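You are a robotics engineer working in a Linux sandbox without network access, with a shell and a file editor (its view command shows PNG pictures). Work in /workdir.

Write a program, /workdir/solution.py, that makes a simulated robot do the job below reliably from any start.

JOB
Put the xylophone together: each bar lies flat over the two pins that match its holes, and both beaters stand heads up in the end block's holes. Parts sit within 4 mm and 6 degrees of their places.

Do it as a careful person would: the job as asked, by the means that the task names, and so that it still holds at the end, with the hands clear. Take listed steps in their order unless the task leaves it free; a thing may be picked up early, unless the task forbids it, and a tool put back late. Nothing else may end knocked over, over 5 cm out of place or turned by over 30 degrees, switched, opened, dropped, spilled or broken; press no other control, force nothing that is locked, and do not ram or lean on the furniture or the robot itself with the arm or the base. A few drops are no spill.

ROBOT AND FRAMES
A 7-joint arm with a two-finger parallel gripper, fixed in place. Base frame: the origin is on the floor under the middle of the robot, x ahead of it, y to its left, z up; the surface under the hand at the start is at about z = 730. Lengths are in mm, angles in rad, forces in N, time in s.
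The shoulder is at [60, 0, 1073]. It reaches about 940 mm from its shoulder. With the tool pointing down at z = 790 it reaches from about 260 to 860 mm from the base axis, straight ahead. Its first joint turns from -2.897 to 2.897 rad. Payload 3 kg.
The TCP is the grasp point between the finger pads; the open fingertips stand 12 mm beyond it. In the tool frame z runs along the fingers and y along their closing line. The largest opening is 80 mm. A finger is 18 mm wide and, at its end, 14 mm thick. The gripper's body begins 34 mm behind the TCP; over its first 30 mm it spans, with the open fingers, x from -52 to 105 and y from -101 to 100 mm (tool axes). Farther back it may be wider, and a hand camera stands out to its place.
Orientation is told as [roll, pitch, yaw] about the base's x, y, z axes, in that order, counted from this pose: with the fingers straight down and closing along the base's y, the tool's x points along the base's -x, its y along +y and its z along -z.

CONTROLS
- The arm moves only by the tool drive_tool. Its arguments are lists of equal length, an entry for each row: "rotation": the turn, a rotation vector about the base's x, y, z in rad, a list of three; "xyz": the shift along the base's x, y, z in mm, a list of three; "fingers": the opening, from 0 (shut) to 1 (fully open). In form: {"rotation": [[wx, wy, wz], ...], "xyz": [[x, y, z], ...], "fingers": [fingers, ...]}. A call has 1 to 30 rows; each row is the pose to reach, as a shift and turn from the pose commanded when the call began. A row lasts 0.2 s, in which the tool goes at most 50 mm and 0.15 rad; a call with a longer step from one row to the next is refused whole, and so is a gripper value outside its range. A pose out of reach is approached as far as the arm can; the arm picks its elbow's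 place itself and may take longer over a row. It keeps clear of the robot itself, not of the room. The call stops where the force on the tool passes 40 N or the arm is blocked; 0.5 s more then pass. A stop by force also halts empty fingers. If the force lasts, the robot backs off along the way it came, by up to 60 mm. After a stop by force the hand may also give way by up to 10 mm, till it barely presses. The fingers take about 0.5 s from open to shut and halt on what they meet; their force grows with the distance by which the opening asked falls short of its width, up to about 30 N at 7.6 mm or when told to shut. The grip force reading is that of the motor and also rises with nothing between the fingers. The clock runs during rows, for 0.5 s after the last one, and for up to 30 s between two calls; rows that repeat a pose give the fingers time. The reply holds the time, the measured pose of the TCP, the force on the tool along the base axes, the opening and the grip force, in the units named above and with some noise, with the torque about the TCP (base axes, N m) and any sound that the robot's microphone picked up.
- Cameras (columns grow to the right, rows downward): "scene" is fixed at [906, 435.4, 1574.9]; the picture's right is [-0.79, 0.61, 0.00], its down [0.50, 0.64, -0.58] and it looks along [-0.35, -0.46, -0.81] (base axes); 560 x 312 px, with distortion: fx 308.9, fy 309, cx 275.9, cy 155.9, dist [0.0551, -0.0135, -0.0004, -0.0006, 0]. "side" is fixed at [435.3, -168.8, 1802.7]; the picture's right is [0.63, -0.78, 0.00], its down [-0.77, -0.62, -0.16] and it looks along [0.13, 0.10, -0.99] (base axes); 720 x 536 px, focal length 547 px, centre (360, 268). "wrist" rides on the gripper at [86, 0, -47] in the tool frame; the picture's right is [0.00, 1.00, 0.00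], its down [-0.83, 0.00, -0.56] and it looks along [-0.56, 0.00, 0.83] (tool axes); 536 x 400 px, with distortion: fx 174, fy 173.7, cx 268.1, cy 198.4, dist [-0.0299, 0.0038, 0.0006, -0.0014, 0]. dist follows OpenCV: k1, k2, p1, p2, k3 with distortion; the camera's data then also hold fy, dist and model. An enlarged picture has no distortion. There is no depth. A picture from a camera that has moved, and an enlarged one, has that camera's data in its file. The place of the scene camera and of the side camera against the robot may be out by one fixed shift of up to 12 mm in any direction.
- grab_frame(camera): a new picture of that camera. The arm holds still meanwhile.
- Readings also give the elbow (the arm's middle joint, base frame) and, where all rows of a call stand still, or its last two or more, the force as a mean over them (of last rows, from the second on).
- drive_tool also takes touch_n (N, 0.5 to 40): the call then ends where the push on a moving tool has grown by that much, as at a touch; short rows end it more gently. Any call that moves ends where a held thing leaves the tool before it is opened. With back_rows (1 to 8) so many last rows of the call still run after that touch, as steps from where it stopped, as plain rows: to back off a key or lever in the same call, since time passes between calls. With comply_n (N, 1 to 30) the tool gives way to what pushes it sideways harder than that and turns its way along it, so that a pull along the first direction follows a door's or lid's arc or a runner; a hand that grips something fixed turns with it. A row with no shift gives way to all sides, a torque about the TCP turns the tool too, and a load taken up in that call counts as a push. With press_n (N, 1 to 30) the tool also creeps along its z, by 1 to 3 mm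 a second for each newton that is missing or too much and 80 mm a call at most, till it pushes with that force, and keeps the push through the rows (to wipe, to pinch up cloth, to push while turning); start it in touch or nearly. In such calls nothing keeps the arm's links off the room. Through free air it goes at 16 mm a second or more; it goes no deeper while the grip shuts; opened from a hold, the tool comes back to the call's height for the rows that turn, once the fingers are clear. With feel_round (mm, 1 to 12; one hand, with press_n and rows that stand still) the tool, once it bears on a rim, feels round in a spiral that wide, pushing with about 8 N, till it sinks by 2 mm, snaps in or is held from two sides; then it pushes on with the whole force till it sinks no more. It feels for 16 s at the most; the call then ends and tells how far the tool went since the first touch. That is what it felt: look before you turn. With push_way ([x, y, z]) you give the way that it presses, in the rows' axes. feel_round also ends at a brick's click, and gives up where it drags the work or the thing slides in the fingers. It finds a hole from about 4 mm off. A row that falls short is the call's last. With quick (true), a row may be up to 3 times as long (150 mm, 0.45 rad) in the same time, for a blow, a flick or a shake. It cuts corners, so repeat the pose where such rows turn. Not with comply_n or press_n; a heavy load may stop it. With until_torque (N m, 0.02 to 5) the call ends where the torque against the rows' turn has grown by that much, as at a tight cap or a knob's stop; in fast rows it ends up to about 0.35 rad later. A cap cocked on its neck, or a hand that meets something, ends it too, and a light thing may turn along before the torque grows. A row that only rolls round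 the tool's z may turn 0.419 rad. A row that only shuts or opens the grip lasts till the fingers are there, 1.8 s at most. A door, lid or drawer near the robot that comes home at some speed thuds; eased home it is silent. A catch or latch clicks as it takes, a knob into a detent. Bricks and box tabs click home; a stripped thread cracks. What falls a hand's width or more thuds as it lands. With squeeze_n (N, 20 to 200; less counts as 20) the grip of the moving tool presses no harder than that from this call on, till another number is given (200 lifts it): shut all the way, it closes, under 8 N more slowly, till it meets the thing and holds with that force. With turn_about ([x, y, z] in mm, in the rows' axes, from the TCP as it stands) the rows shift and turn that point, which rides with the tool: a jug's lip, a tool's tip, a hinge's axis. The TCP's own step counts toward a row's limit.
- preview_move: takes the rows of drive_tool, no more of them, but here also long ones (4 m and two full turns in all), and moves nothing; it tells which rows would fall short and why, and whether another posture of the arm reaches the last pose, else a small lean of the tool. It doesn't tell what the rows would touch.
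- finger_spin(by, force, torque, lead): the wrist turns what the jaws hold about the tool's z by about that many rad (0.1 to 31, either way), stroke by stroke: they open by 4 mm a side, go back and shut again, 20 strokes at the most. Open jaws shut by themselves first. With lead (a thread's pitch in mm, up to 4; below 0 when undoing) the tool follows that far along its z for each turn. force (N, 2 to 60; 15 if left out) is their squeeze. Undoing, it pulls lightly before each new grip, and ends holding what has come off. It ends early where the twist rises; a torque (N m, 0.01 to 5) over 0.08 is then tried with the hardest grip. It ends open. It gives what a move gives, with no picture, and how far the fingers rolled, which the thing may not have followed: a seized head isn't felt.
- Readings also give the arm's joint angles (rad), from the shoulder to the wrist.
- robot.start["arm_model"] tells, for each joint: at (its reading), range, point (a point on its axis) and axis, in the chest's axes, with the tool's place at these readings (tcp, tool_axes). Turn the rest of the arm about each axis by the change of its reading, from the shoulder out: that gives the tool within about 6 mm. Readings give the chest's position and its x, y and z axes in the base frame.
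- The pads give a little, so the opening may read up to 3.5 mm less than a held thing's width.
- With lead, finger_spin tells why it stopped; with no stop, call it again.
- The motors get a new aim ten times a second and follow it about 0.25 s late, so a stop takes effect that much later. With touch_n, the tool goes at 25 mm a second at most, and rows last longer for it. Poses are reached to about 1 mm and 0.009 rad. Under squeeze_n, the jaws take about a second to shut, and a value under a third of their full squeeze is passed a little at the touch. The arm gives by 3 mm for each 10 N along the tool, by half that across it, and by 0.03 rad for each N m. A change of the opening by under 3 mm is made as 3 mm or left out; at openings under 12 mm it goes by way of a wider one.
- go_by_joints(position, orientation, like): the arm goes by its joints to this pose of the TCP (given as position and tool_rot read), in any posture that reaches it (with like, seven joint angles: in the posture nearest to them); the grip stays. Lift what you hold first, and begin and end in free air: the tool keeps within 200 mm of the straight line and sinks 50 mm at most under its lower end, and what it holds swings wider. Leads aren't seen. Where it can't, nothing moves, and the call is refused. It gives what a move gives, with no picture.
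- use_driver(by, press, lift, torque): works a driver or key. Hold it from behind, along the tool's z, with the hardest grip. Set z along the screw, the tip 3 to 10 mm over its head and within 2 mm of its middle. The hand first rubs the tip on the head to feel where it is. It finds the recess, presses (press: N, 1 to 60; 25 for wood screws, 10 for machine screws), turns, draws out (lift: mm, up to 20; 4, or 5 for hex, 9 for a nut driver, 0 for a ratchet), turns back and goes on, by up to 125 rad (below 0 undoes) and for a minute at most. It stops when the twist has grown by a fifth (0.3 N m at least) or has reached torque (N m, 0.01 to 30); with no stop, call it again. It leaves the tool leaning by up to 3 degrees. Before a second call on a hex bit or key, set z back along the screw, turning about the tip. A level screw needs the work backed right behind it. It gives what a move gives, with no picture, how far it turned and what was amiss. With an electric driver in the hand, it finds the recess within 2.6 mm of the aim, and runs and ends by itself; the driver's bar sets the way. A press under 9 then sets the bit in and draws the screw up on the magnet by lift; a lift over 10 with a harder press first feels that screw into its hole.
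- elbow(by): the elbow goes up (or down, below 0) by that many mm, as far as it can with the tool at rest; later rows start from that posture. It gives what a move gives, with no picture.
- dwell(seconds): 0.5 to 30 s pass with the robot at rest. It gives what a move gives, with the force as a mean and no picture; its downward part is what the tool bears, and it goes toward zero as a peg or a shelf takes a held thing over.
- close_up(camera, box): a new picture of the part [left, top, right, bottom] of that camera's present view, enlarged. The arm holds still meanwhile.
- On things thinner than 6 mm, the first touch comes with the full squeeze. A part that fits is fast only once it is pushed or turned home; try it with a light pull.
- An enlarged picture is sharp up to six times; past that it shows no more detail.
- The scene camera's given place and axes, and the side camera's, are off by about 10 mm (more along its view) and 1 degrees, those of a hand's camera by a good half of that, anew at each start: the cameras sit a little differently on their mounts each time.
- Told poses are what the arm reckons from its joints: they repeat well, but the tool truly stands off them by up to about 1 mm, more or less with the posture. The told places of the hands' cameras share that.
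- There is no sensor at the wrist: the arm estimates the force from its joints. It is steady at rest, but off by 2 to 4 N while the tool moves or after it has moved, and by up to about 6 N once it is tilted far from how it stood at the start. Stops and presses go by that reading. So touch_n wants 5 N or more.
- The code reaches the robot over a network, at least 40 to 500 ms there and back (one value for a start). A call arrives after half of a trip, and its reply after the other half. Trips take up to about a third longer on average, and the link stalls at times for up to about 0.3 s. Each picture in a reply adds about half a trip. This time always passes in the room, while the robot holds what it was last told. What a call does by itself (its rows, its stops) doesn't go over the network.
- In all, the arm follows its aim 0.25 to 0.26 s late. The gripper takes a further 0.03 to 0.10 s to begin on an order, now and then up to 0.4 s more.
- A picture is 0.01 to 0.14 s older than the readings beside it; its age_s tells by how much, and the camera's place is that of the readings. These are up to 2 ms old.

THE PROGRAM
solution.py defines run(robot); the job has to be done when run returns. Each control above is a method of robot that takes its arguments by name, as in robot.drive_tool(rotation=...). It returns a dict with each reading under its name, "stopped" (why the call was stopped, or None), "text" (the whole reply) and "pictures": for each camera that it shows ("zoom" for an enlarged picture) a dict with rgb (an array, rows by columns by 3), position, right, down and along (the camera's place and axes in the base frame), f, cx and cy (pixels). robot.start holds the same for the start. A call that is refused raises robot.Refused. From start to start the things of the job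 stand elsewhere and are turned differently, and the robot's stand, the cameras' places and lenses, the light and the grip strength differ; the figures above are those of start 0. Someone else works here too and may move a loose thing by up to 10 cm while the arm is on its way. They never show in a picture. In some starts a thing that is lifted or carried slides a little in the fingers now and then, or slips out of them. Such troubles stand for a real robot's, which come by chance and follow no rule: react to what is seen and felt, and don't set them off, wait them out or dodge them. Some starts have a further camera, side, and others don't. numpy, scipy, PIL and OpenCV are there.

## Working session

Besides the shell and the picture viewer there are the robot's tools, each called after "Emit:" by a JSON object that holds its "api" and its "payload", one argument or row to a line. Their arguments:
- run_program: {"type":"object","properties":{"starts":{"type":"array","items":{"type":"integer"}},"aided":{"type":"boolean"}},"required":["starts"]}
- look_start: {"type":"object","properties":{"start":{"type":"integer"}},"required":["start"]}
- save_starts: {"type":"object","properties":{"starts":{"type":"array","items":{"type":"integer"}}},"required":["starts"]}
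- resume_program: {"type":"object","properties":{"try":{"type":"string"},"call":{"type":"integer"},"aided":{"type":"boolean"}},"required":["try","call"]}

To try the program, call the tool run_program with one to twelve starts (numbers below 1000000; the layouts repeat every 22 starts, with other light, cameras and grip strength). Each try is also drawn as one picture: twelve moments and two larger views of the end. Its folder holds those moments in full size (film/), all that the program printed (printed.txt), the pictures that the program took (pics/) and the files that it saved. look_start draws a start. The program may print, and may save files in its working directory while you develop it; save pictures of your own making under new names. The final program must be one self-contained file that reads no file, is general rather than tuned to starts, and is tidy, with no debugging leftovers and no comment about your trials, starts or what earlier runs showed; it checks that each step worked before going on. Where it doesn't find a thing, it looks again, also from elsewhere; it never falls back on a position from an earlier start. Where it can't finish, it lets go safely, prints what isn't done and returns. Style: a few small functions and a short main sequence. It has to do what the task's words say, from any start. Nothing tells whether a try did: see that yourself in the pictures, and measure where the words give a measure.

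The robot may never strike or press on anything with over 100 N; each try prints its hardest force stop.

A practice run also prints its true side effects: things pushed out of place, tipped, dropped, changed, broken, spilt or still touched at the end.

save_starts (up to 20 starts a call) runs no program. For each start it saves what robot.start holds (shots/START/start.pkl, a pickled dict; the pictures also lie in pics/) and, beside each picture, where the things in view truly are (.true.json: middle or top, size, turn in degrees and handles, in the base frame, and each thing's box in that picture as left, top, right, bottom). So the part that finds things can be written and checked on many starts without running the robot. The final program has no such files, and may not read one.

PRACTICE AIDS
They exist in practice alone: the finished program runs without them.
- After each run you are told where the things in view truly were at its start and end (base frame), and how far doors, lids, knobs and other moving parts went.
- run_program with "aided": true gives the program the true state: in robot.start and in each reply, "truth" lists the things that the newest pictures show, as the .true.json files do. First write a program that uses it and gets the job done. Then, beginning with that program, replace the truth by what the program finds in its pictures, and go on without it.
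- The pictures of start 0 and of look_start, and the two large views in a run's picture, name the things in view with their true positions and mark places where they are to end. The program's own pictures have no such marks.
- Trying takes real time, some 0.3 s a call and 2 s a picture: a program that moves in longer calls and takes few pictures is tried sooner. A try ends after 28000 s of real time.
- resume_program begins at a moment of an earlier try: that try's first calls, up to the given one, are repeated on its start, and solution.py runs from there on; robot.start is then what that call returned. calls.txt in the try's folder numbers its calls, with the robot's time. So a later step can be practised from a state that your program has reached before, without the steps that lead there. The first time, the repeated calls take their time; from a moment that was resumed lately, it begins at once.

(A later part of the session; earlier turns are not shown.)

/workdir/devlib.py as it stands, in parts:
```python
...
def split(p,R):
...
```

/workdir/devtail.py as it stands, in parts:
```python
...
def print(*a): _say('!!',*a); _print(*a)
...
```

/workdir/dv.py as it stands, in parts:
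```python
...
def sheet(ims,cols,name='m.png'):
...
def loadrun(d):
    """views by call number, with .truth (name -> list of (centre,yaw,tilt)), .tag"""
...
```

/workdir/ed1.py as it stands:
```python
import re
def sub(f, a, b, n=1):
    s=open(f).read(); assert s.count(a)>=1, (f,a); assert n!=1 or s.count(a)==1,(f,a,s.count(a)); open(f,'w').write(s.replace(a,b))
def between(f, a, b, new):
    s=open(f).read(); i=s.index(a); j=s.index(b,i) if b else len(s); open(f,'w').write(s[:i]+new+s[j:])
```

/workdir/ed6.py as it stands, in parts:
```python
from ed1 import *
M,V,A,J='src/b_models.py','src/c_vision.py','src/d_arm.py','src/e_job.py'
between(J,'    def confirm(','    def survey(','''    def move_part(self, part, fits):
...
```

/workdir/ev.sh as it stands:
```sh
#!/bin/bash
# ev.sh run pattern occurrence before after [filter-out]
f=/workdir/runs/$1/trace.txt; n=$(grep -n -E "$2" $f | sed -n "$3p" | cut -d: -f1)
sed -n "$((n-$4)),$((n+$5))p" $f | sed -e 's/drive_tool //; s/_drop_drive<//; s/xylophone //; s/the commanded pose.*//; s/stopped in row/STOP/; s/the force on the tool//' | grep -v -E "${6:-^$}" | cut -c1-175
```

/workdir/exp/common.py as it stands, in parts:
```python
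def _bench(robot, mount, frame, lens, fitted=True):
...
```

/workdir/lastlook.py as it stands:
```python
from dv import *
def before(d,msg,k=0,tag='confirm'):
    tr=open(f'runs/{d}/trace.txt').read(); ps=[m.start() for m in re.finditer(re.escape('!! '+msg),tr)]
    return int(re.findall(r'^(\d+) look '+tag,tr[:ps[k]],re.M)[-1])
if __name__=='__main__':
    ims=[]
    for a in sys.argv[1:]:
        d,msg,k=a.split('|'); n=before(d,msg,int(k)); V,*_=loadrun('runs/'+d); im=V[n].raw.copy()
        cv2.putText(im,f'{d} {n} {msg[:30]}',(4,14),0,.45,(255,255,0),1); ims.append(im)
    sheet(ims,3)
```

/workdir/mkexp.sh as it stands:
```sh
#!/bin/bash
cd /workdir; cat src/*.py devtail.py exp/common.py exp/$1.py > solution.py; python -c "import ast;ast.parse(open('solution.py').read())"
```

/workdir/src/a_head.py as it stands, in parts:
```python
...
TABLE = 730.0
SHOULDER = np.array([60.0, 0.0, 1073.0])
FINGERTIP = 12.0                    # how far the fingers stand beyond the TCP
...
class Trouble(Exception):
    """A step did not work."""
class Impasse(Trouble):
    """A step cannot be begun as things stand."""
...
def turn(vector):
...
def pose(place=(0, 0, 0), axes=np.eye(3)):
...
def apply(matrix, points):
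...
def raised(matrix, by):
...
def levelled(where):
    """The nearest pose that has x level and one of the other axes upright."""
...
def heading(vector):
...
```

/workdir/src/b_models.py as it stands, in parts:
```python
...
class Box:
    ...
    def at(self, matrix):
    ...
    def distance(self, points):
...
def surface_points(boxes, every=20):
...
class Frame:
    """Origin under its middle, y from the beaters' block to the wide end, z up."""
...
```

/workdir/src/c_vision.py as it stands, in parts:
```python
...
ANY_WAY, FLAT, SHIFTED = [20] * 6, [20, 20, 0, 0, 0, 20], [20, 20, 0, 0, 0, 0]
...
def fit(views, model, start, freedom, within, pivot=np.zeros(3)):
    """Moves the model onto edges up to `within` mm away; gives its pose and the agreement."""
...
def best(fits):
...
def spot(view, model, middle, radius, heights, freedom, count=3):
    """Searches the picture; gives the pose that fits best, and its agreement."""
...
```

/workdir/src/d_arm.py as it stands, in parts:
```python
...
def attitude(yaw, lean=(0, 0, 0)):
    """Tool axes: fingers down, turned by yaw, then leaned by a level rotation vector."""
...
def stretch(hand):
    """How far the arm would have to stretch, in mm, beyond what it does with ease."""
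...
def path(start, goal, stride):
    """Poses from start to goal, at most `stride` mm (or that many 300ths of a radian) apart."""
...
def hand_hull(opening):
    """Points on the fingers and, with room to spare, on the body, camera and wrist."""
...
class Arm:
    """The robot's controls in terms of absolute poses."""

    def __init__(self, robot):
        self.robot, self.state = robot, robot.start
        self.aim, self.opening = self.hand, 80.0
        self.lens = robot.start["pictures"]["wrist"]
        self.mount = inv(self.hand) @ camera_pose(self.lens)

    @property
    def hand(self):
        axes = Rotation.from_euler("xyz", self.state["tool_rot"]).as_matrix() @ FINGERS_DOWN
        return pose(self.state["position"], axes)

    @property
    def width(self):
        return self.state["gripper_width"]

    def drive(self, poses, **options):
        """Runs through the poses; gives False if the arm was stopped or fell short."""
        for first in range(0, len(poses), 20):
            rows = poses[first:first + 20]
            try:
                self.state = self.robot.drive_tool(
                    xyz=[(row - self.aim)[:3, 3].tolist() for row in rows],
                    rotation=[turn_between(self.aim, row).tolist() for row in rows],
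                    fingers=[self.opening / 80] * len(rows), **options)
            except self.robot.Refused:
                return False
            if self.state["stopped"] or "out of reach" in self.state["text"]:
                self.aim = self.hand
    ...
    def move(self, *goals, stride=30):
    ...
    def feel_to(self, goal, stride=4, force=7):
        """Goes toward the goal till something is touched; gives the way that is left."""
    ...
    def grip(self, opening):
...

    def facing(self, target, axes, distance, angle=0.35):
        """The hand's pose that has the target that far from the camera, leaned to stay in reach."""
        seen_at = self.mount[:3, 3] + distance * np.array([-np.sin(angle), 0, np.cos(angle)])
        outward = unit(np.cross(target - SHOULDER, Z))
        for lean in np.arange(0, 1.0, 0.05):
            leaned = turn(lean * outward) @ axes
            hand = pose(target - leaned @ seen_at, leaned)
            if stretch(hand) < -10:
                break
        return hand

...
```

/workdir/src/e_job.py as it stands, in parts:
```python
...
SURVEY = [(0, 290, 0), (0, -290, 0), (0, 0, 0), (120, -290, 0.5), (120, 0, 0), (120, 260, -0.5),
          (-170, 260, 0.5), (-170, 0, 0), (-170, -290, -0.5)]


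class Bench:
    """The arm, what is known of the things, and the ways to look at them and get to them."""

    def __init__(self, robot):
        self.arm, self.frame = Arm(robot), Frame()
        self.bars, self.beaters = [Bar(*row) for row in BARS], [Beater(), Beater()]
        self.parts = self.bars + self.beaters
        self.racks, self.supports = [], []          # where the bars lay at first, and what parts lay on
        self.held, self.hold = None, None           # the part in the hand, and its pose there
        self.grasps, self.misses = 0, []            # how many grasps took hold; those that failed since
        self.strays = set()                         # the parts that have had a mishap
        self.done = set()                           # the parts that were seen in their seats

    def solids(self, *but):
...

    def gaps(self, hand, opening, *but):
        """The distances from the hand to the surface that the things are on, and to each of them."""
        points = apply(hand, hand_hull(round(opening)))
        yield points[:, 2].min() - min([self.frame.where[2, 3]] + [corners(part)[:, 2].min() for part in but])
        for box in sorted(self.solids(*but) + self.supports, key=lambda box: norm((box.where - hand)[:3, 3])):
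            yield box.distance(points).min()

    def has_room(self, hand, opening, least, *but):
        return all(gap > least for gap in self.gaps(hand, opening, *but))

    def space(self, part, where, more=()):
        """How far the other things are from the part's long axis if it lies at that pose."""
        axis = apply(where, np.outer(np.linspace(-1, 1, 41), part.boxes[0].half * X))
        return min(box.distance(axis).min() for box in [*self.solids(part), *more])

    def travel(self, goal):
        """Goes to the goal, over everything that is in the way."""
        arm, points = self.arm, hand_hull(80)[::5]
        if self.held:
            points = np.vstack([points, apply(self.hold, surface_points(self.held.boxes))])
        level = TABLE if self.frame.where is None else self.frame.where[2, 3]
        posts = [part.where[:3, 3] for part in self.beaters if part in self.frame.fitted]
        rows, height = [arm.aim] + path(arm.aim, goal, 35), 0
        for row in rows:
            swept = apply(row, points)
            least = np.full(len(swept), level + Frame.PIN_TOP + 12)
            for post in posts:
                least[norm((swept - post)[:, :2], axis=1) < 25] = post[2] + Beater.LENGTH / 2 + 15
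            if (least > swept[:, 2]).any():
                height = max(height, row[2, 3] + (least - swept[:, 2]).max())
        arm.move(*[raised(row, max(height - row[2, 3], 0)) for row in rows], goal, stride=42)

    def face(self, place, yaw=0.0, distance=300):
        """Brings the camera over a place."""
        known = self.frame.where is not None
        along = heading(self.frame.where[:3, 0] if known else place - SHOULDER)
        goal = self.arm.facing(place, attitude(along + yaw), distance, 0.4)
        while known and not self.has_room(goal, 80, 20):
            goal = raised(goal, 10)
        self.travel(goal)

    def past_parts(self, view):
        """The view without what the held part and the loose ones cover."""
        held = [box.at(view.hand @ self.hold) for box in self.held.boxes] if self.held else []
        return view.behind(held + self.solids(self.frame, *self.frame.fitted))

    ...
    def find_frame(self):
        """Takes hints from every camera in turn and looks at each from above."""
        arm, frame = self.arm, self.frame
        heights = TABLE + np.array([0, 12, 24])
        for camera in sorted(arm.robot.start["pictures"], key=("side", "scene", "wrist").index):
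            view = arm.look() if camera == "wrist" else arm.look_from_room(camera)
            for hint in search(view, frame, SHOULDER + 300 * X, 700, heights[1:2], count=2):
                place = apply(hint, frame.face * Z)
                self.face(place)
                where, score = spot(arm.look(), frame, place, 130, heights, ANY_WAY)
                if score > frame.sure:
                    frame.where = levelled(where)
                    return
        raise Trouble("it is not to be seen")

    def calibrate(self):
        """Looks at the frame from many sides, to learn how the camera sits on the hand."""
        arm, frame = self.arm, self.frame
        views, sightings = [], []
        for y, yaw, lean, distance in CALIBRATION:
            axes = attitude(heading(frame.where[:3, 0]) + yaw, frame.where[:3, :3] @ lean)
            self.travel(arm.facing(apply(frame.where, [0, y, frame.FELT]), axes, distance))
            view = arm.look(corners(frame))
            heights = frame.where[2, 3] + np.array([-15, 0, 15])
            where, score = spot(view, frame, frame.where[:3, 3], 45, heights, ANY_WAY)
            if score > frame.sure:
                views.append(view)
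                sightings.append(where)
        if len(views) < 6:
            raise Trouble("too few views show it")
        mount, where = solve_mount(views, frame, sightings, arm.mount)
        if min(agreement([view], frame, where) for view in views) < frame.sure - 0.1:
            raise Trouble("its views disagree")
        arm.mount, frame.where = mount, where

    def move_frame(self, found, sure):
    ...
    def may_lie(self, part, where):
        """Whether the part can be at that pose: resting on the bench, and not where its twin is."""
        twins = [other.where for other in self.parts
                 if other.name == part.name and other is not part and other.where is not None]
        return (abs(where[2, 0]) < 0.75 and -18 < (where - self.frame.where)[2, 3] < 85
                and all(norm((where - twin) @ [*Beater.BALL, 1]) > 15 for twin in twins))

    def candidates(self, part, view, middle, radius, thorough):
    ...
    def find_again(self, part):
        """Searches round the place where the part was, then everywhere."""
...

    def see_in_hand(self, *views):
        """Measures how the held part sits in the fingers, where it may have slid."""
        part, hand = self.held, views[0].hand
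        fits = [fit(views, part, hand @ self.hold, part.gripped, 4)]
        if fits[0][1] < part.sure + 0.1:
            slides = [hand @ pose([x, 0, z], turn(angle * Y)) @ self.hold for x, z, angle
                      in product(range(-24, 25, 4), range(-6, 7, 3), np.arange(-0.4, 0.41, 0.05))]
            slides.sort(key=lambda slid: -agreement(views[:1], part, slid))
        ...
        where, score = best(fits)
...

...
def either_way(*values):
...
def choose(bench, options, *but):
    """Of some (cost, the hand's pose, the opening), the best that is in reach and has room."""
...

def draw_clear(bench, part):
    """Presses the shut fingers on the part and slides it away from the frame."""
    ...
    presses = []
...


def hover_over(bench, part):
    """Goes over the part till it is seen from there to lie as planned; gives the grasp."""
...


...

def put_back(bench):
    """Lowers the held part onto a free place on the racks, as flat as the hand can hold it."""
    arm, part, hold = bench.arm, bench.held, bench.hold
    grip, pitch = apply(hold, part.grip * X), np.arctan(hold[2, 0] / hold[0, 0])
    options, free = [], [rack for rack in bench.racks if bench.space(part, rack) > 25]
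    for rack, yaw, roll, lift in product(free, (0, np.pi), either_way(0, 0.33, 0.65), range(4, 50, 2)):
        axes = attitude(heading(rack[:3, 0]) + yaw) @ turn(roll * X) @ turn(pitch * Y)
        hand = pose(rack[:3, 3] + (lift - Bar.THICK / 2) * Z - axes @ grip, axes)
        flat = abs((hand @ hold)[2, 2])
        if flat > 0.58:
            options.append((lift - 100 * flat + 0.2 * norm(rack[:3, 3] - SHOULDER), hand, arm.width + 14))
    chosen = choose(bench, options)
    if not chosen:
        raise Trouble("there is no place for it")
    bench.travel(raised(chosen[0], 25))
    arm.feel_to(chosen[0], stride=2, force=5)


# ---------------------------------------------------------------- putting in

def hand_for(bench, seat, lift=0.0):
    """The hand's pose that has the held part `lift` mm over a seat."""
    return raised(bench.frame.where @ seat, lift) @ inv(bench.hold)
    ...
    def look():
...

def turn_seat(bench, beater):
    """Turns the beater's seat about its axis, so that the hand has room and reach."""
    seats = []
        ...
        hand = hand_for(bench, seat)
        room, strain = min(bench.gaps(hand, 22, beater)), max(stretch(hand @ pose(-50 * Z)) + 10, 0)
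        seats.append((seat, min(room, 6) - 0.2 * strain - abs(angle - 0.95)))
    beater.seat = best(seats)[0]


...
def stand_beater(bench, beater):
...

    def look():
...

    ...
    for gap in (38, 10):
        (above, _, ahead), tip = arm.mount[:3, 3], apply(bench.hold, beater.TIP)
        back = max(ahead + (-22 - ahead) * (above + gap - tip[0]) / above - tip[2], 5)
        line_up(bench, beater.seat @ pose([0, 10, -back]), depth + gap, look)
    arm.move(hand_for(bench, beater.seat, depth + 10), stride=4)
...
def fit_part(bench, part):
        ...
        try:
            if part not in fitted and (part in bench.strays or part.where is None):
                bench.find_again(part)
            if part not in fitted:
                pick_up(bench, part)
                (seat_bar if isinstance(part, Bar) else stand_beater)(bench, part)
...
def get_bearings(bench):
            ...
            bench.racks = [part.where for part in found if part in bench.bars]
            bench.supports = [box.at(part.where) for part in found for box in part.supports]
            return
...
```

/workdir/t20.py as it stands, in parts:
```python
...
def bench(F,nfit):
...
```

View /workdir/m.png

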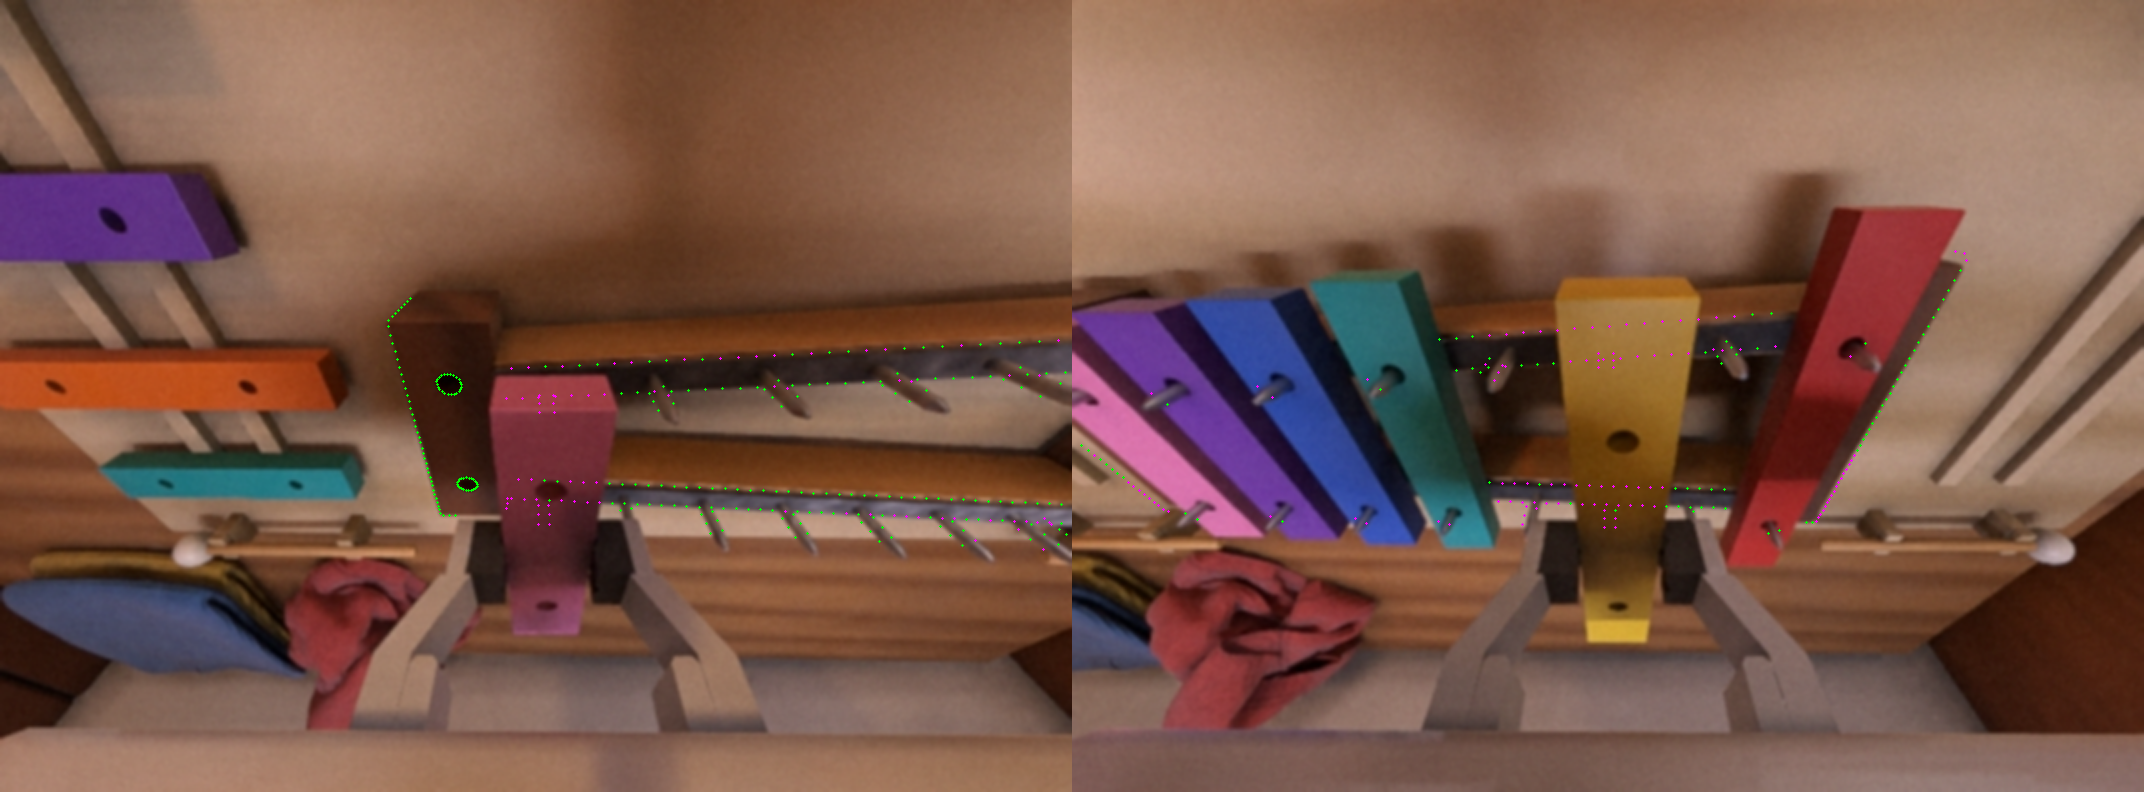

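```bash
cd /workdir; F='move<|look |TRUE [^pr]|TRUE pur|see_ |dwell|back_off|grip<rec'; ./ev.sh 023_start14 'pink bar: it is held askew' 1 12 75 "$F" | sed 's/ q \[.*\] / /' | cut -c1-140; echo; ./ev.sh 023_start14 'red bar: the fingers' 1 14 50 "$F"| sed 's/ q \[.*\] / /' | cut -c1-140; echo;  ./ev.sh 023_start14 'yellow bar: it is held' 1 10 0 "$F"| sed 's/ q \[.*\] / /' | cut -c1-140; for p in 'red bar: it is held' 'beater: it is held'; do ./ev.sh 023_start21 "$p" 1 12 0 "$F"| sed 's/ q \[.*\] / /' | cut -c1-140; done; ./ev.sh 023_start7 'not line up' 1 24 0 'move<|look '| cut -c1-160
```

```text
    ROUND pink bar True 0.97 627.9 -185.7 795.2 2.3 0.0 89.9
    GRASP 0.0 0.0 15.5 -180.0 0.0 -90.0 lean [0.0, -0.0, -1.0] open 31
82 feel_to<take_hold 7 t 174.9 [628.3, -185.3, 810.6] [-2.3, 1.2, 0.1] w 31.0  
83 grip<take_hold 3 t 176.3 [628.3, -185.2, 810.7] [-2.3, 1.0, -0.4] w 12.1  
    HOLD 0.0 0.0 15.5 180.0 0.0 90.0
!! pink bar: it is held askew
86 recover<fit_part 4 t 180.9 [628.0, -185.9, 895.2] [-1.2, 0.9, -2.1] w 12.1  
89 feel_to<put_back 14 t 190.2 [623.0, 214.7, 794.3] [-1.2, 2.2, -0.5] w 12.1  
       TRUE pink bar [613.0, 215.0, 761.0] -90.0 90
    ROUND pink bar False 0.67 614.8 214.3 761.4 89.7 -0.1 86.1
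    ROUND pink bar True 0.87 613.9 214.2 762.1 89.9 0.1 89.6
    GRASP -0.0 0.0 15.5 -180.0 -0.0 -90.0 lean [0.01, 0.0, -1.0] open 31
112 feel_to<take_hold 7 t 251.2 [614.1, 214.7, 777.7] [-1.3, 1.2, 0.6] w 31.0  
113 grip<take_hold 3 t 252.6 [613.8, 214.3, 777.6] [-1.6, 0.7, 0.3] w 12.1  
    HOLD -0.0 0.0 15.5 180.0 -0.0 90.0
!! pink bar: it is held askew
116 recover<fit_part 4 t 257.2 [614.1, 214.0, 862.7] [0.3, 0.4, -2.2] w 12.1  
118 feel_to<put_back 14 t 263.2 [622.8, 214.6, 794.1] [-1.6, 1.7, -3.8] w 12.1  
       TRUE pink bar [608.0, 216.0, 761.0] -90.0 90
    ROUND pink bar True 0.82 609.1 215.0 761.8 89.8 0.0 89.4
    GRASP 0.0 0.0 15.5 -180.0 -0.0 -90.0 lean [0.01, 0.0, -1.0] open 31
134 feel_to<take_hold 7 t 304.3 [608.8, 215.4, 777.2] [-0.7, 0.7, -1.1] w 31.0  
135 grip<take_hold 3 t 305.8 [608.8, 215.3, 777.2] [-0.6, 0.6, -1.2] w 12.1  
    HOLD 0.0 0.0 15.5 180.0 -0.0 90.0
!! pink bar: it is held askew
138 recover<fit_part 4 t 310.3 [609.4, 214.3, 861.7] [-0.7, 0.8, -0.5] w 12.1  
140 feel_to<put_back 14 t 316.4 [622.9, 214.9, 793.4] [-0.1, 1.0, -1.2] w 12.1  
       TRUE pink bar [615.0, 215.0, 761.0] -89.0 90

    see_frame frame 0.91 [627.4 -81.3 741.2 -0.1 0.0 0.0] moved [-0.0 -0.3 0.0 -0.1 0.0 0.0] 
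404 feel_to<seat_bar 10 t 903.0 [627.0, -17.7, 807.6] [-1.2, 1.7, -0.1] w 24.2  
405 grip<let_go 3 t 904.4 [627.0, -17.8, 807.7] [-0.6, 1.4, -1.4] w 32.2  
    see_in_seat yellow bar 0.97 [627.3 -17.4 788.5 0.0 0.2 0.3] moved [-1.0 -0.0 0.7 -0.0 0.2 0.3] 
conf     loose red bar 1.00 [547.6 214.8 755.6 89.9 0.0 0.0] from [548.1 214.7 755.4 89.9 0.0 0.0]
    GRASP 0.0 0.0 9.4 180.0 0.0 0.0 lean [0.0, 0.0, -1.0] open 43
411 feel_to<take_hold 8 t 914.5 [548.5, 215.7, 774.3] [-1.6, 0.1, -0.7] w 43.1 STOP 7:  changed by as much as was asked; the commanded 
!! red bar: the fingers do not get hold of it
       TRUE pink bar [590.0, 213.0, 755.0] -82.0 0
    ROUND red bar True 0.96 548.2 214.4 755.4 89.9 0.1 -0.8
    GRASP -14.0 0.0 9.3 -180.0 -0.0 0.0 lean [0.01, 0.0, -1.0] open 43
426 feel_to<take_hold 7 t 955.0 [548.5, 200.3, 774.0] [-2.7, -2.3, 5.8] w 43.1 STOP 6:  changed by as much as was asked; the commanded 
!! red bar: the fingers do not get hold of it
    ROUND red bar True 0.94 548.0 214.5 755.7 89.9 0.0 -2.8
    GRASP 14.0 0.0 9.4 180.0 0.0 0.0 lean [0.05, 0.0, -1.0] open 43
441 feel_to<take_hold 8 t 996.0 [547.4, 228.8, 772.8] [-2.7, 1.0, 0.3] w 43.1 STOP 7:  changed by as much as was asked; the commanded p
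!! red bar: the fingers do not get hold of it
       TRUE pink bar [591.0, 213.0, 755.0] -82.0 0

conf     loose yellow bar 0.96 [677.4 214.8 755.0 89.9 0.0 0.0] from [678.5 214.6 755.4 89.9 0.0 0.0]
    GRASP 0.0 0.0 7.8 -180.0 0.0 6.9 lean [-0.12, 0.0, -0.99] open 40
377 feel_to<take_hold 8 t 840.7 [678.9, 215.2, 762.7] [-0.6, -0.7, -1.4] w 40.0  
378 grip<take_hold 3 t 842.3 [679.0, 215.2, 763.0] [-0.2, -0.9, -0.7] w 24.2  
    HOLD 0.0 0.0 7.8 180.0 0.0 6.9
!! yellow bar: it is held askew
    ROUND red bar True 0.92 600.6 16.1 754.5 11.7 -0.0 89.8
    GRASP 28.0 0.0 14.6 180.0 -0.0 -83.0 lean [0.02, -0.12, -0.99] open 22
277 feel_to<take_hold 7 t 639.0 [627.0, 23.6, 769.0] [-0.9, 0.3, 0.0] w 22.0  
278 grip<take_hold 3 t 640.6 [627.0, 23.6, 769.1] [-0.7, 0.2, -0.1] w 12.1  
    HOLD 28.0 0.0 14.6 180.0 -0.0 90.0
!! red bar: it is held askew
    ROUND beater True 0.75 638.3 -410.1 749.9 166.1 2.5 -0.1
    GRASP -56.4 0.0 9.0 0.0 0.0 -6.8 lean [-0.01, 0.13, -0.99] open 20
380 feel_to<take_hold 8 t 897.8 [584.2, -397.5, 761.0] [-0.2, -0.6, -0.3] w 20.1  
381 grip<take_hold 3 t 899.4 [584.2, -397.4, 761.0] [-0.2, -0.6, -0.3] w 6.5  
    HOLD -56.4 0.0 9.0 0.0 0.0 0.0
!! beater: it is held askew
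    see_frame frame 0.93 [533.9 493.1 740.8 45.2 0.0 0.0] moved [0.2 -0.1 0.0 -0.1 0.0 0.0] 
    see_in_hand beater 0.93 [679.7 376.2 896.2 -119.3 89.9 0.0] moved [-0.0 -0.0 0.2 -0.0 -0.2 -0.0] hand -15.3 0.3 0.7 -0.1 0.5 0.0
       TRUE beater [544.0, 495.0, 953.0] 135.0 90
    see_frame frame 0.92 [533.7 493.2 740.8 44.9 0.0 0.0] moved [-0.1 0.2 0.0 -0.2 0.0 0.0] 
       TRUE beater [679.0, 375.0, 896.0] 70.0 0
    see_in_hand beater 0.96 [679.3 374.9 896.1 109.5 89.6 0.1] moved [-0.0 0.0 -0.2 -0.0 0.2 0.0] hand -15.3 0.3 0.5 -0.1 0.7 0.0
    see_frame frame 0.92 [534.1 492.9 740.8 45.1 0.0 0.0] moved [0.0 -0.5 0.0 0.2 0.0 0.0] 
!! beater: it does not line up
```

```bash
cd /workdir; ./ev.sh 023_start7 'not line up' 1 62 0 'move<|TRUE|find_frame_again|see_frame'| cut -c1-150; python - <<'E'
from dv import *
from lastlook import before
V,tags,m,F=loadrun('runs/023_start7'); n=before('023_start7','beater: it does not line up',0,'line_up')
ns=[k for k in tags if tags[k].startswith('line_up') and k<=n][-10:]; print(ns)
sheet([V[k].raw for k in (ns[0],ns[1],ns[-2],ns[-1])],4)
E
```

```text
210 grip<take_hold 3 t 433.1 [692.3, 366.8, 774.5] [2.4, 1.7, 0.5] w 6.5 q [0.6, 1.2, -0.2, 0.9, 0.3, 1.3, 0.4]  
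    HOLD -14.4 0.0 1.0 0.0 -0.0 0.0
215 look line_up<stand_beater<fit_part 822
216 look line_up<stand_beater<fit_part 161
    see_in_hand beater 0.97 [680.9 375.4 895.0 106.1 89.4 0.1] moved [-0.9 0.3 -0.6 -0.1 0.6 0.0] hand -15.3 0.3 0.4 -0.1 0.6 0.0
    look hole 0.00 [534.5 493.7 740.8 45.0 0.0 0.0] moved [0.2 0.5 0.0 0.0 0.0 0.0] 
222 look line_up<stand_beater<fit_part 821
223 look line_up<stand_beater<fit_part 161
    see_in_hand beater 0.89 [679.5 376.7 895.7 -141.1 89.7 0.3] moved [-0.0 -0.0 0.3 -0.0 -0.2 -0.0] hand -15.3 0.2 0.7 -0.1 0.4 0.0
    look hole 0.00 [534.3 492.9 740.8 45.2 0.0 0.0] moved [0.2 -0.6 0.0 0.0 0.0 0.0] 
229 look line_up<stand_beater<fit_part 822
230 look line_up<stand_beater<fit_part 161
    see_in_hand beater 0.97 [679.4 376.2 896.2 59.1 89.7 -0.2] moved [0.0 0.1 -0.1 -0.0 0.2 0.0] hand -15.3 0.3 0.5 -0.1 0.7 0.0
    look hole 0.00 [534.0 493.1 740.8 45.2 0.0 0.0] moved [0.3 -0.2 0.0 -0.0 0.0 0.0] 
236 look line_up<stand_beater<fit_part 821
237 look line_up<stand_beater<fit_part 161
    see_in_hand beater 0.93 [679.7 376.2 896.2 -119.3 89.9 0.0] moved [-0.0 -0.0 0.2 -0.0 -0.2 -0.0] hand -15.3 0.3 0.7 -0.1 0.5 0.0
    look hole 0.00 [534.1 493.1 740.8 45.2 0.0 0.0] moved [0.2 -0.1 0.0 0.0 0.0 0.0] 
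243 look line_up<stand_beater<fit_part 822
244 look line_up<stand_beater<fit_part 161
    see_in_hand beater 0.96 [679.3 374.9 896.1 109.5 89.6 0.1] moved [-0.0 0.0 -0.2 -0.0 0.2 0.0] hand -15.3 0.3 0.5 -0.1 0.7 0.0
    look hole 0.00 [534.8 493.6 740.8 44.9 0.0 0.0] moved [1.1 -0.5 0.0 0.0 0.0 0.0] 
!! beater: it does not line up
[215, 216, 222, 223, 229, 230, 236, 237, 243, 244]
```

View /workdir/m.png

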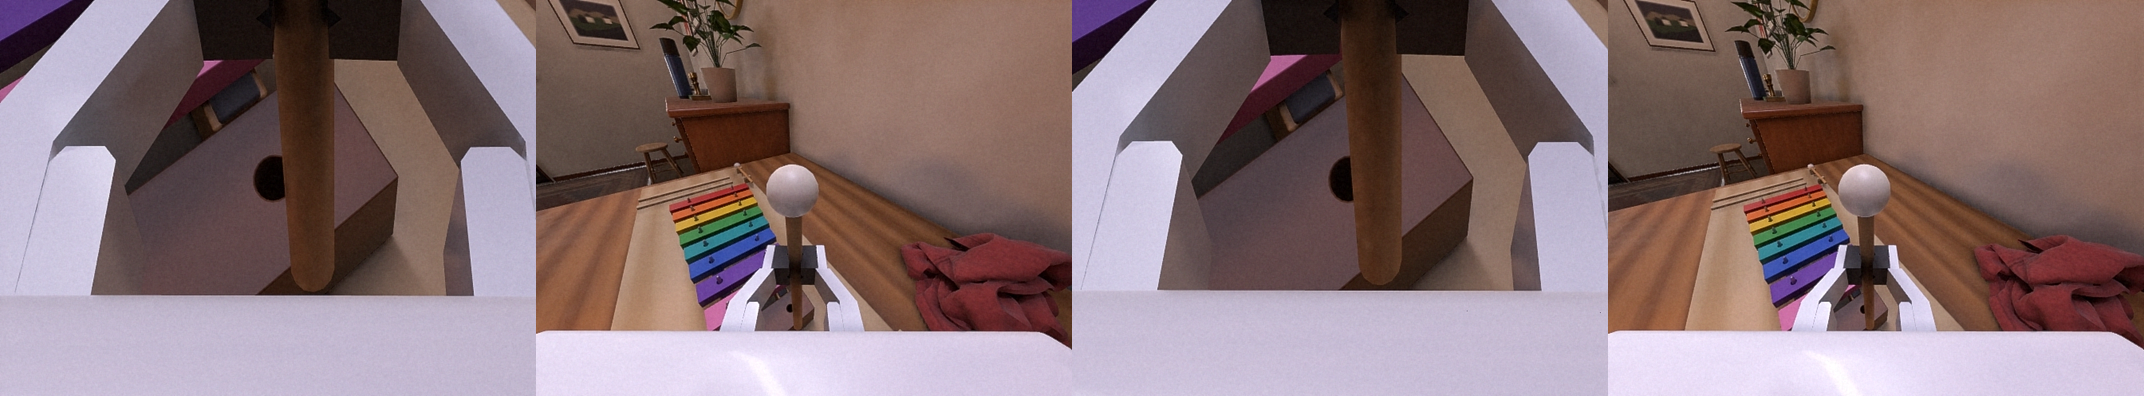

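```bash
cd /workdir; cat > ed7.py <<'E'
from ed1 import *
M,V,A,J='src/b_models.py','src/c_vision.py','src/d_arm.py','src/e_job.py'
sub(A,'''    def facing(self''','''    @property
    def twisted(self):
        """Whether the upper arm has rolled over, which costs accuracy and reach."""
        return abs(self.state["joint angles"][2]) > 1.5

    def untwist(self):
        """Takes the usual posture, with the hand where it is; that has to be high in free air."""
        usual = [heading(self.hand[:3, 3] - SHOULDER), 0.3, 0, 1.8, 0, 1.0, 0]
        with suppress(self.robot.Refused):
            self.state = self.robot.go_by_joints(
                position=self.state["position"], orientation=self.state["tool_rot"], like=usual)
        self.aim = self.hand

    def facing(self''')
sub(J,'''          (-170, 260, 0.5), (-170, 0, 0), (-170, -290, -0.5)]
''','''          (-170, 260, 0.5), (-170, 0, 0), (-170, -290, -0.5)]
# The board round the frame. What stands in the room beyond it is not known, so the hand keeps near it.
BOARD = Box((300, 800, 12), pose([-20, 0, -6]))
LEEWAY = 95
''')
sub(J,'''        self.racks, self.supports = [], []          # where the bars lay at first, and what parts lay on
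''','''        self.board, self.fixtures = None, []        # the board, and the racks and cradles on it
        self.racks = []                             # where the bars lay at first
''')
between(J,'    def gaps(','    def travel(','''    def gaps(self, hand, opening, *but):
        """The distances from the hand to the table, to the limits of the workplace, and to each thing."""
        points = apply(hand, hand_hull(round(opening)))
        on_board = apply(inv(self.board.where), points)
        yield on_board[:, 2].min() + BOARD.half[2]
        yield BOARD.half[1] + LEEWAY - abs(on_board[:, 1]).max()
        boxes = self.solids(*but) + self.fixtures + [self.board]
        for box in sorted(boxes, key=lambda box: box.distance(hand[:3, 3])):
            yield box.distance(points).min()

    def has_room(self, hand, opening, least, *but):
        return all(gap > least for gap in self.gaps(hand, opening, *but))

    def space(self, part, where):
        """How far from the part's long axis, at that pose, are the things that it does not lie over."""
        axis = apply(where, np.outer(np.linspace(-1, 1, 41), part.boxes[0].half * X))
        return min([box.distance(axis).min() for box in self.solids(part) + self.fixtures + [self.board]
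                    if surface_points([box], 900)[:, 2].max() > axis[:, 2].min() - 2], default=np.inf)

''')
sub(J,'''        arm, points = self.arm, hand_hull(80)[::5]
        if self.held:
''','''        arm, points = self.arm, hand_hull(80)[::5]
        if self.board and arm.twisted and not self.held:
            high = pose(apply(self.board.where, 300 * Z), attitude(heading(self.board.where[:3, 0])))
            arm.move(raised(arm.aim, (high - arm.aim)[2, 3]), high)
            arm.untwist()
        if self.held:
''')
sub(J,"        level = TABLE if self.frame.where is None else self.frame.where[2, 3]\n","")
sub(J,"least = np.full(len(swept), level + Frame.PIN_TOP + 12)","least = np.full(len(swept), self.frame.where[2, 3] + Frame.PIN_TOP + 12)")
sub(J,"if self.board and arm.twisted and not self.held:","if arm.twisted and not self.held:")
between(J,'    def face(','    def past_parts','''    def face(self, place, yaw=0.0, distance=300):
        """Brings the camera over a place, or as near to that as the workplace allows."""
        board = self.board.where
        place = apply(board, apply(inv(board), place).clip([-280, -330, -10], [200, 330, 100]))
        goal = self.arm.facing(place, attitude(heading(board[:3, 0]) + yaw), distance, 0.4)
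        lift = next((lift for lift in range(0, 150, 10) if self.has_room(raised(goal, lift), 80, 20)), 150)
        self.travel(raised(goal, lift))

''')
between(J,'''                place = apply(hint, frame.face * Z)''','    def calibrate','''                place, start = apply(hint, frame.face * Z), arm.aim
                over = arm.facing(place, attitude(heading(place - SHOULDER)), 300, 0.4)
                if arm.feel_to(over, stride=20, force=12) < 5:
                    where, score = spot(arm.look(), frame, place, 130, heights, ANY_WAY)
                    if score > frame.sure:
                        frame.where = levelled(where)
                        self.board = BOARD.at(frame.where)
                        return
                arm.move(start)
        raise Trouble("it is not to be seen")

''')
sub(J,"        arm.mount, frame.where = mount, where\n","        arm.mount, frame.where, self.board = mount, where, BOARD.at(where)\n")
sub(J,'''        return (abs(where[2, 0]) < 0.75 and -18 < (where - self.frame.where)[2, 3] < 85
''','''        return (abs(where[2, 0]) < 0.75 and -18 < (where - self.frame.where)[2, 3] < 85
                and self.board.distance(where[:3, 3]) < 200
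''')
sub(J,"bench.supports = [box","bench.fixtures = [box")
between(J,'def draw_clear(','def hover_over','''def ways_out(bench, part):
    """The shifts that the part can make without meeting anything, as (the space it gains, the shift)."""
    least = min(bench.space(part, part.where), part.WIDTH / 2) - 2
    for angle, far in product(np.arange(16) * np.pi / 8, (35, 70)):
        shift = turn(angle * Z) @ part.where[:3, 0] * [far, far, 0]
        steps = [pose(shift * share) @ part.where for share in np.arange(1, 8) / 7]
        if all(bench.space(part, where) > least for where in steps):
            middle = steps[-1][:3, 3]
            from_frame = min(box.at(bench.frame.where).distance(middle) for box in bench.frame.wood)
            yield (min(from_frame, 60) + min(bench.space(part, steps[-1]), 35)
                   - bench.board.distance(middle)), shift


def draw_clear(bench, part):
    """Presses the shut fingers on the part and slides it into the open."""
    arm, along = bench.arm, part.where[:3, 0]
    presses = []
    for shift, yaw, lean in product(either_way(0, 20, 40), np.arange(4) * np.pi / 2, either_way(0, 0.25, 0.5)):
        top = apply(part.where, (part.grip + shift) * X) + (part.THICK / 2 + 9 * abs(lean)) * Z
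        hand = pose(top, attitude(heading(along) + yaw) @ turn(lean * Y)) @ pose(-FINGERTIP * Z)
        presses.append((60 * abs(lean) + abs(shift) / 2, hand, 0))
    hand, _ = choose(bench, presses, part) or (None, 0)
    ways = [] if hand is None else [
        (shift, gain) for gain, shift in ways_out(bench, part)
        if stretch(pose(shift) @ hand) < 5 and bench.has_room(pose(shift) @ hand, 0, 0.8, part)]
    if not ways:
        raise Impasse("there is no room to take it")
    arm.opening = 0
    bench.travel(raised(hand, 20))
    arm.feel_to(raised(hand, -6), stride=2, force=5)
    arm.drive(path(arm.aim, pose(best(ways)[0]) @ arm.aim, 4), press_n=7, push_way=[0, 0, -1])
    arm.aim = arm.hand
    arm.move(raised(arm.aim, 40), stride=10)


''')
between(J,'def put_back(','# ---------------------------------------------------------------- putting in','''def put_back(bench):
    """Sets the held part down on a free place of the racks; a bar on its edge is tipped over."""
    arm, part, hold = bench.arm, bench.held, bench.hold
    on_edge, pitch = abs(hold[1, 1]) < 0.5, np.arctan(hold[2, 0] / hold[0, 0])
    middle = apply(hold, part.grip * X) + 19 * on_edge * Y
    options = []
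    for rack, yaw, lift in product(bench.racks, (0, np.pi), range(-2, 20, 2)):
        axes = attitude(heading(rack[:3, 0]) + yaw) @ turn(pitch * Y)
        hand = pose(rack[:3, 3] + lift * Z - axes @ middle, axes)
        if bench.space(part, rack) > 30:
            options.append((5 * lift + abs(norm(rack[:2, 3]) - 620) / 4, hand, arm.width + 14))
    hand, _ = choose(bench, options) or (None, 0)
    if hand is None:
        raise Trouble("there is no place for it")
    bench.travel(raised(hand, 25))
    arm.feel_to(hand, stride=2, force=5)
    if on_edge:
        arm.grip(50)
        arm.move(arm.aim @ pose(18 * Y), raised(arm.aim @ pose(33 * Y), 6), stride=4)


''')
sub(J,'''def turn_seat(bench, beater):
    """Turns the beater's seat about its axis, so that the hand has room and reach."""''','''def turn_seat(bench, beater, lifts):
    """Turns the beater's seat about its axis, so that the hand has room and reach at these heights."""''')
sub(J,'''        room, strain = min(bench.gaps(hand, 22, beater)), max(stretch(hand @ pose(-50 * Z)) + 10, 0)
''','''        room = min(min(bench.gaps(raised(hand, lift), 22, beater)) for lift in lifts)
        strain = max(stretch(hand @ pose(-50 * Z)) + 10, 0)
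''')
sub(J,'''    turn_seat(bench, beater)
    # From''','''    turn_seat(bench, beater, (0, depth + 20))
    # From''')
sub(J,"        turn_seat(bench, beater)\n","        turn_seat(bench, beater, [0])\n")
sub(J,"(above, _, ahead), tip =","(above, aside, ahead), tip =")
sub(J,"pose([0, 10, -back])","pose([0, -np.copysign(11, aside), -back])")
sub(J,'''            if part not in fitted and (part in bench.strays or part.where is None):
                bench.find_again(part)
''','''            if part not in fitted and (part in bench.strays or part.where is None):
                bench.see_neighbours(part)
                bench.find_again(part)
''')
sub(J,'''    def see_in_hand(''','''    def see_neighbours(self, part):
        """After a grasp has failed, looks whether the loose parts near by still lie where they did."""
        for other in self.parts:
            if (self.misses and other is not part and other not in self.frame.fitted
                    and other.where is not None and norm((other.where - self.misses[-1])[:3, 3]) < 120):
                with suppress(Trouble):
                    self.find_again(other)

    def see_in_hand(''')
E
python ed7.py && ./mk.sh && cat > exp/untwist.py <<'E'

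def _run(robot):
    b=_bench(robot,([92.35,-3.63,-46.21],[-0.46865,-0.48128,1.52298]),[677,-80.8,740.9,-0.1],dict(f=174,cx=268,cy=198),fitted=False)
    b.board=BOARD.at(b.frame.where); b.arm.opening=b.arm.width
    print(b.arm.state['joint angles'],b.arm.state['position'])
    b.face(apply(b.frame.where,40*Z),0,250); print(b.arm.state['joint angles'],b.arm.state['position'])
    print([l for n,k,r in _LOG if n=='go_by_joints' for l in r['text'].split('\n')])
    print(fit([b.arm.look()],b.frame,b.frame.where,ANY_WAY,4)[0][:3,3])
E
./mkexp.sh untwist; sed -n '225,232p' runs/023_start16/calls.txt | cut -c1-100
```

```text
1464 solution.py
225 527.0 s close_up
226 531.7 s drive_tool
227 533.5 s drive_tool
228 533.7 s close_up
229 540.7 s drive_tool
230 540.9 s close_up
231 547.6 s drive_tool
232 547.8 s close_up
```

Emit:
{"api": "resume_program", "payload": {
  "try": "023_start16",
  "call": 177
}}

```text
start 16: the program ran to its end; ended at 444 s after 5 calls; force stops 0; side effects: none; picture: runs/024_start16/film.png
truly, at the start (base frame, mm): red xylophone bar middle [597.0, 215.0, 755.0], turned -90.0 degrees; orange xylophone bar middle [662.0, -375.0, 755.0], turned -90.0 degrees; yellow xylophone bar middle [727.0, 215.0, 755.0], turned -90.0 degrees; green xylophone bar middle [532.0, -375.0, 755.0], turned -90.0 degrees; teal xylophone bar middle [727.0, -375.0, 755.0], turned -90.0 degrees; blue xylophone bar middle [532.0, 215.0, 755.0], turned -90.0 degrees; purple xylophone bar middle [597.0, -375.0, 755.0], turned -90.0 degrees; pink xylophone bar middle [662.0, 215.0, 755.0], turned -90.0 degrees; xylophone beater middle [793.0, 205.0, 762.0], turned 0.0 degrees; xylophone beater middle [793.0, -365.0, 762.0], turned 180.0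 degrees
truly, at the end (base frame, mm): red xylophone bar middle [597.0, 215.0, 755.0], turned -90.0 degrees; orange xylophone bar middle [662.0, -375.0, 755.0], turned -90.0 degrees; yellow xylophone bar middle [727.0, 215.0, 755.0], turned -90.0 degrees; green xylophone bar middle [481.0, -201.0, 736.0], turned -92.0 degrees; teal xylophone bar middle [727.0, -375.0, 755.0], turned -90.0 degrees; blue xylophone bar middle [677.0, -128.0, 788.0], turned -180.0 degrees; purple xylophone bar middle [597.0, -375.0, 755.0], turned -90.0 degrees; pink xylophone bar middle [678.0, -202.0, 788.0], turned 180.0 degrees; xylophone beater middle [793.0, 205.0, 762.0], turned 0.0 degrees; xylophone beater middle [793.0, -365.0, 762.0], turned 180.0 degrees; xylophone frame middle [677.0, -80.0, 774.0], turned -90.0 degrees; plywood board middle [657.0, -80.0, 746.0], turned -90.0 degrees
[2.103, -1.058, -2.525, 1.447, -0.717, 0.869, 1.381] [661.1, -374.7, 762.5]
[-0.22, 0.319, 0.103, 1.925, -0.042, 0.901, -0.098] [671.7, -76.5, 965.0]
['time: 441.6', 'position: [657.2, -81.3, 1034.6]', 'tool_rot: [0.0, 0.002, 0.0]', 'contact_force: [0.3, 0.9, -0.7]', 'moment: [-0.06, -0.01, 0.02]', 'gripper_width: 43.0', 'gripper_force: 0.1', 'joint angles: [-0.236, 0.197, 0.106, 1.909, -0.024, 1.038, -0.119]', 'elbow: [201.0, -25.1, 1366.8]', 'chest position: [0.0, 0.1, 1073.0]', 'chest axes: [[1.0, 0.0, -0.0001], [0.0, 1.0, 0.0], [0.0001, 0.0, 1.0]]']
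[677.02727215 -81.07952933 739.98499668]
```

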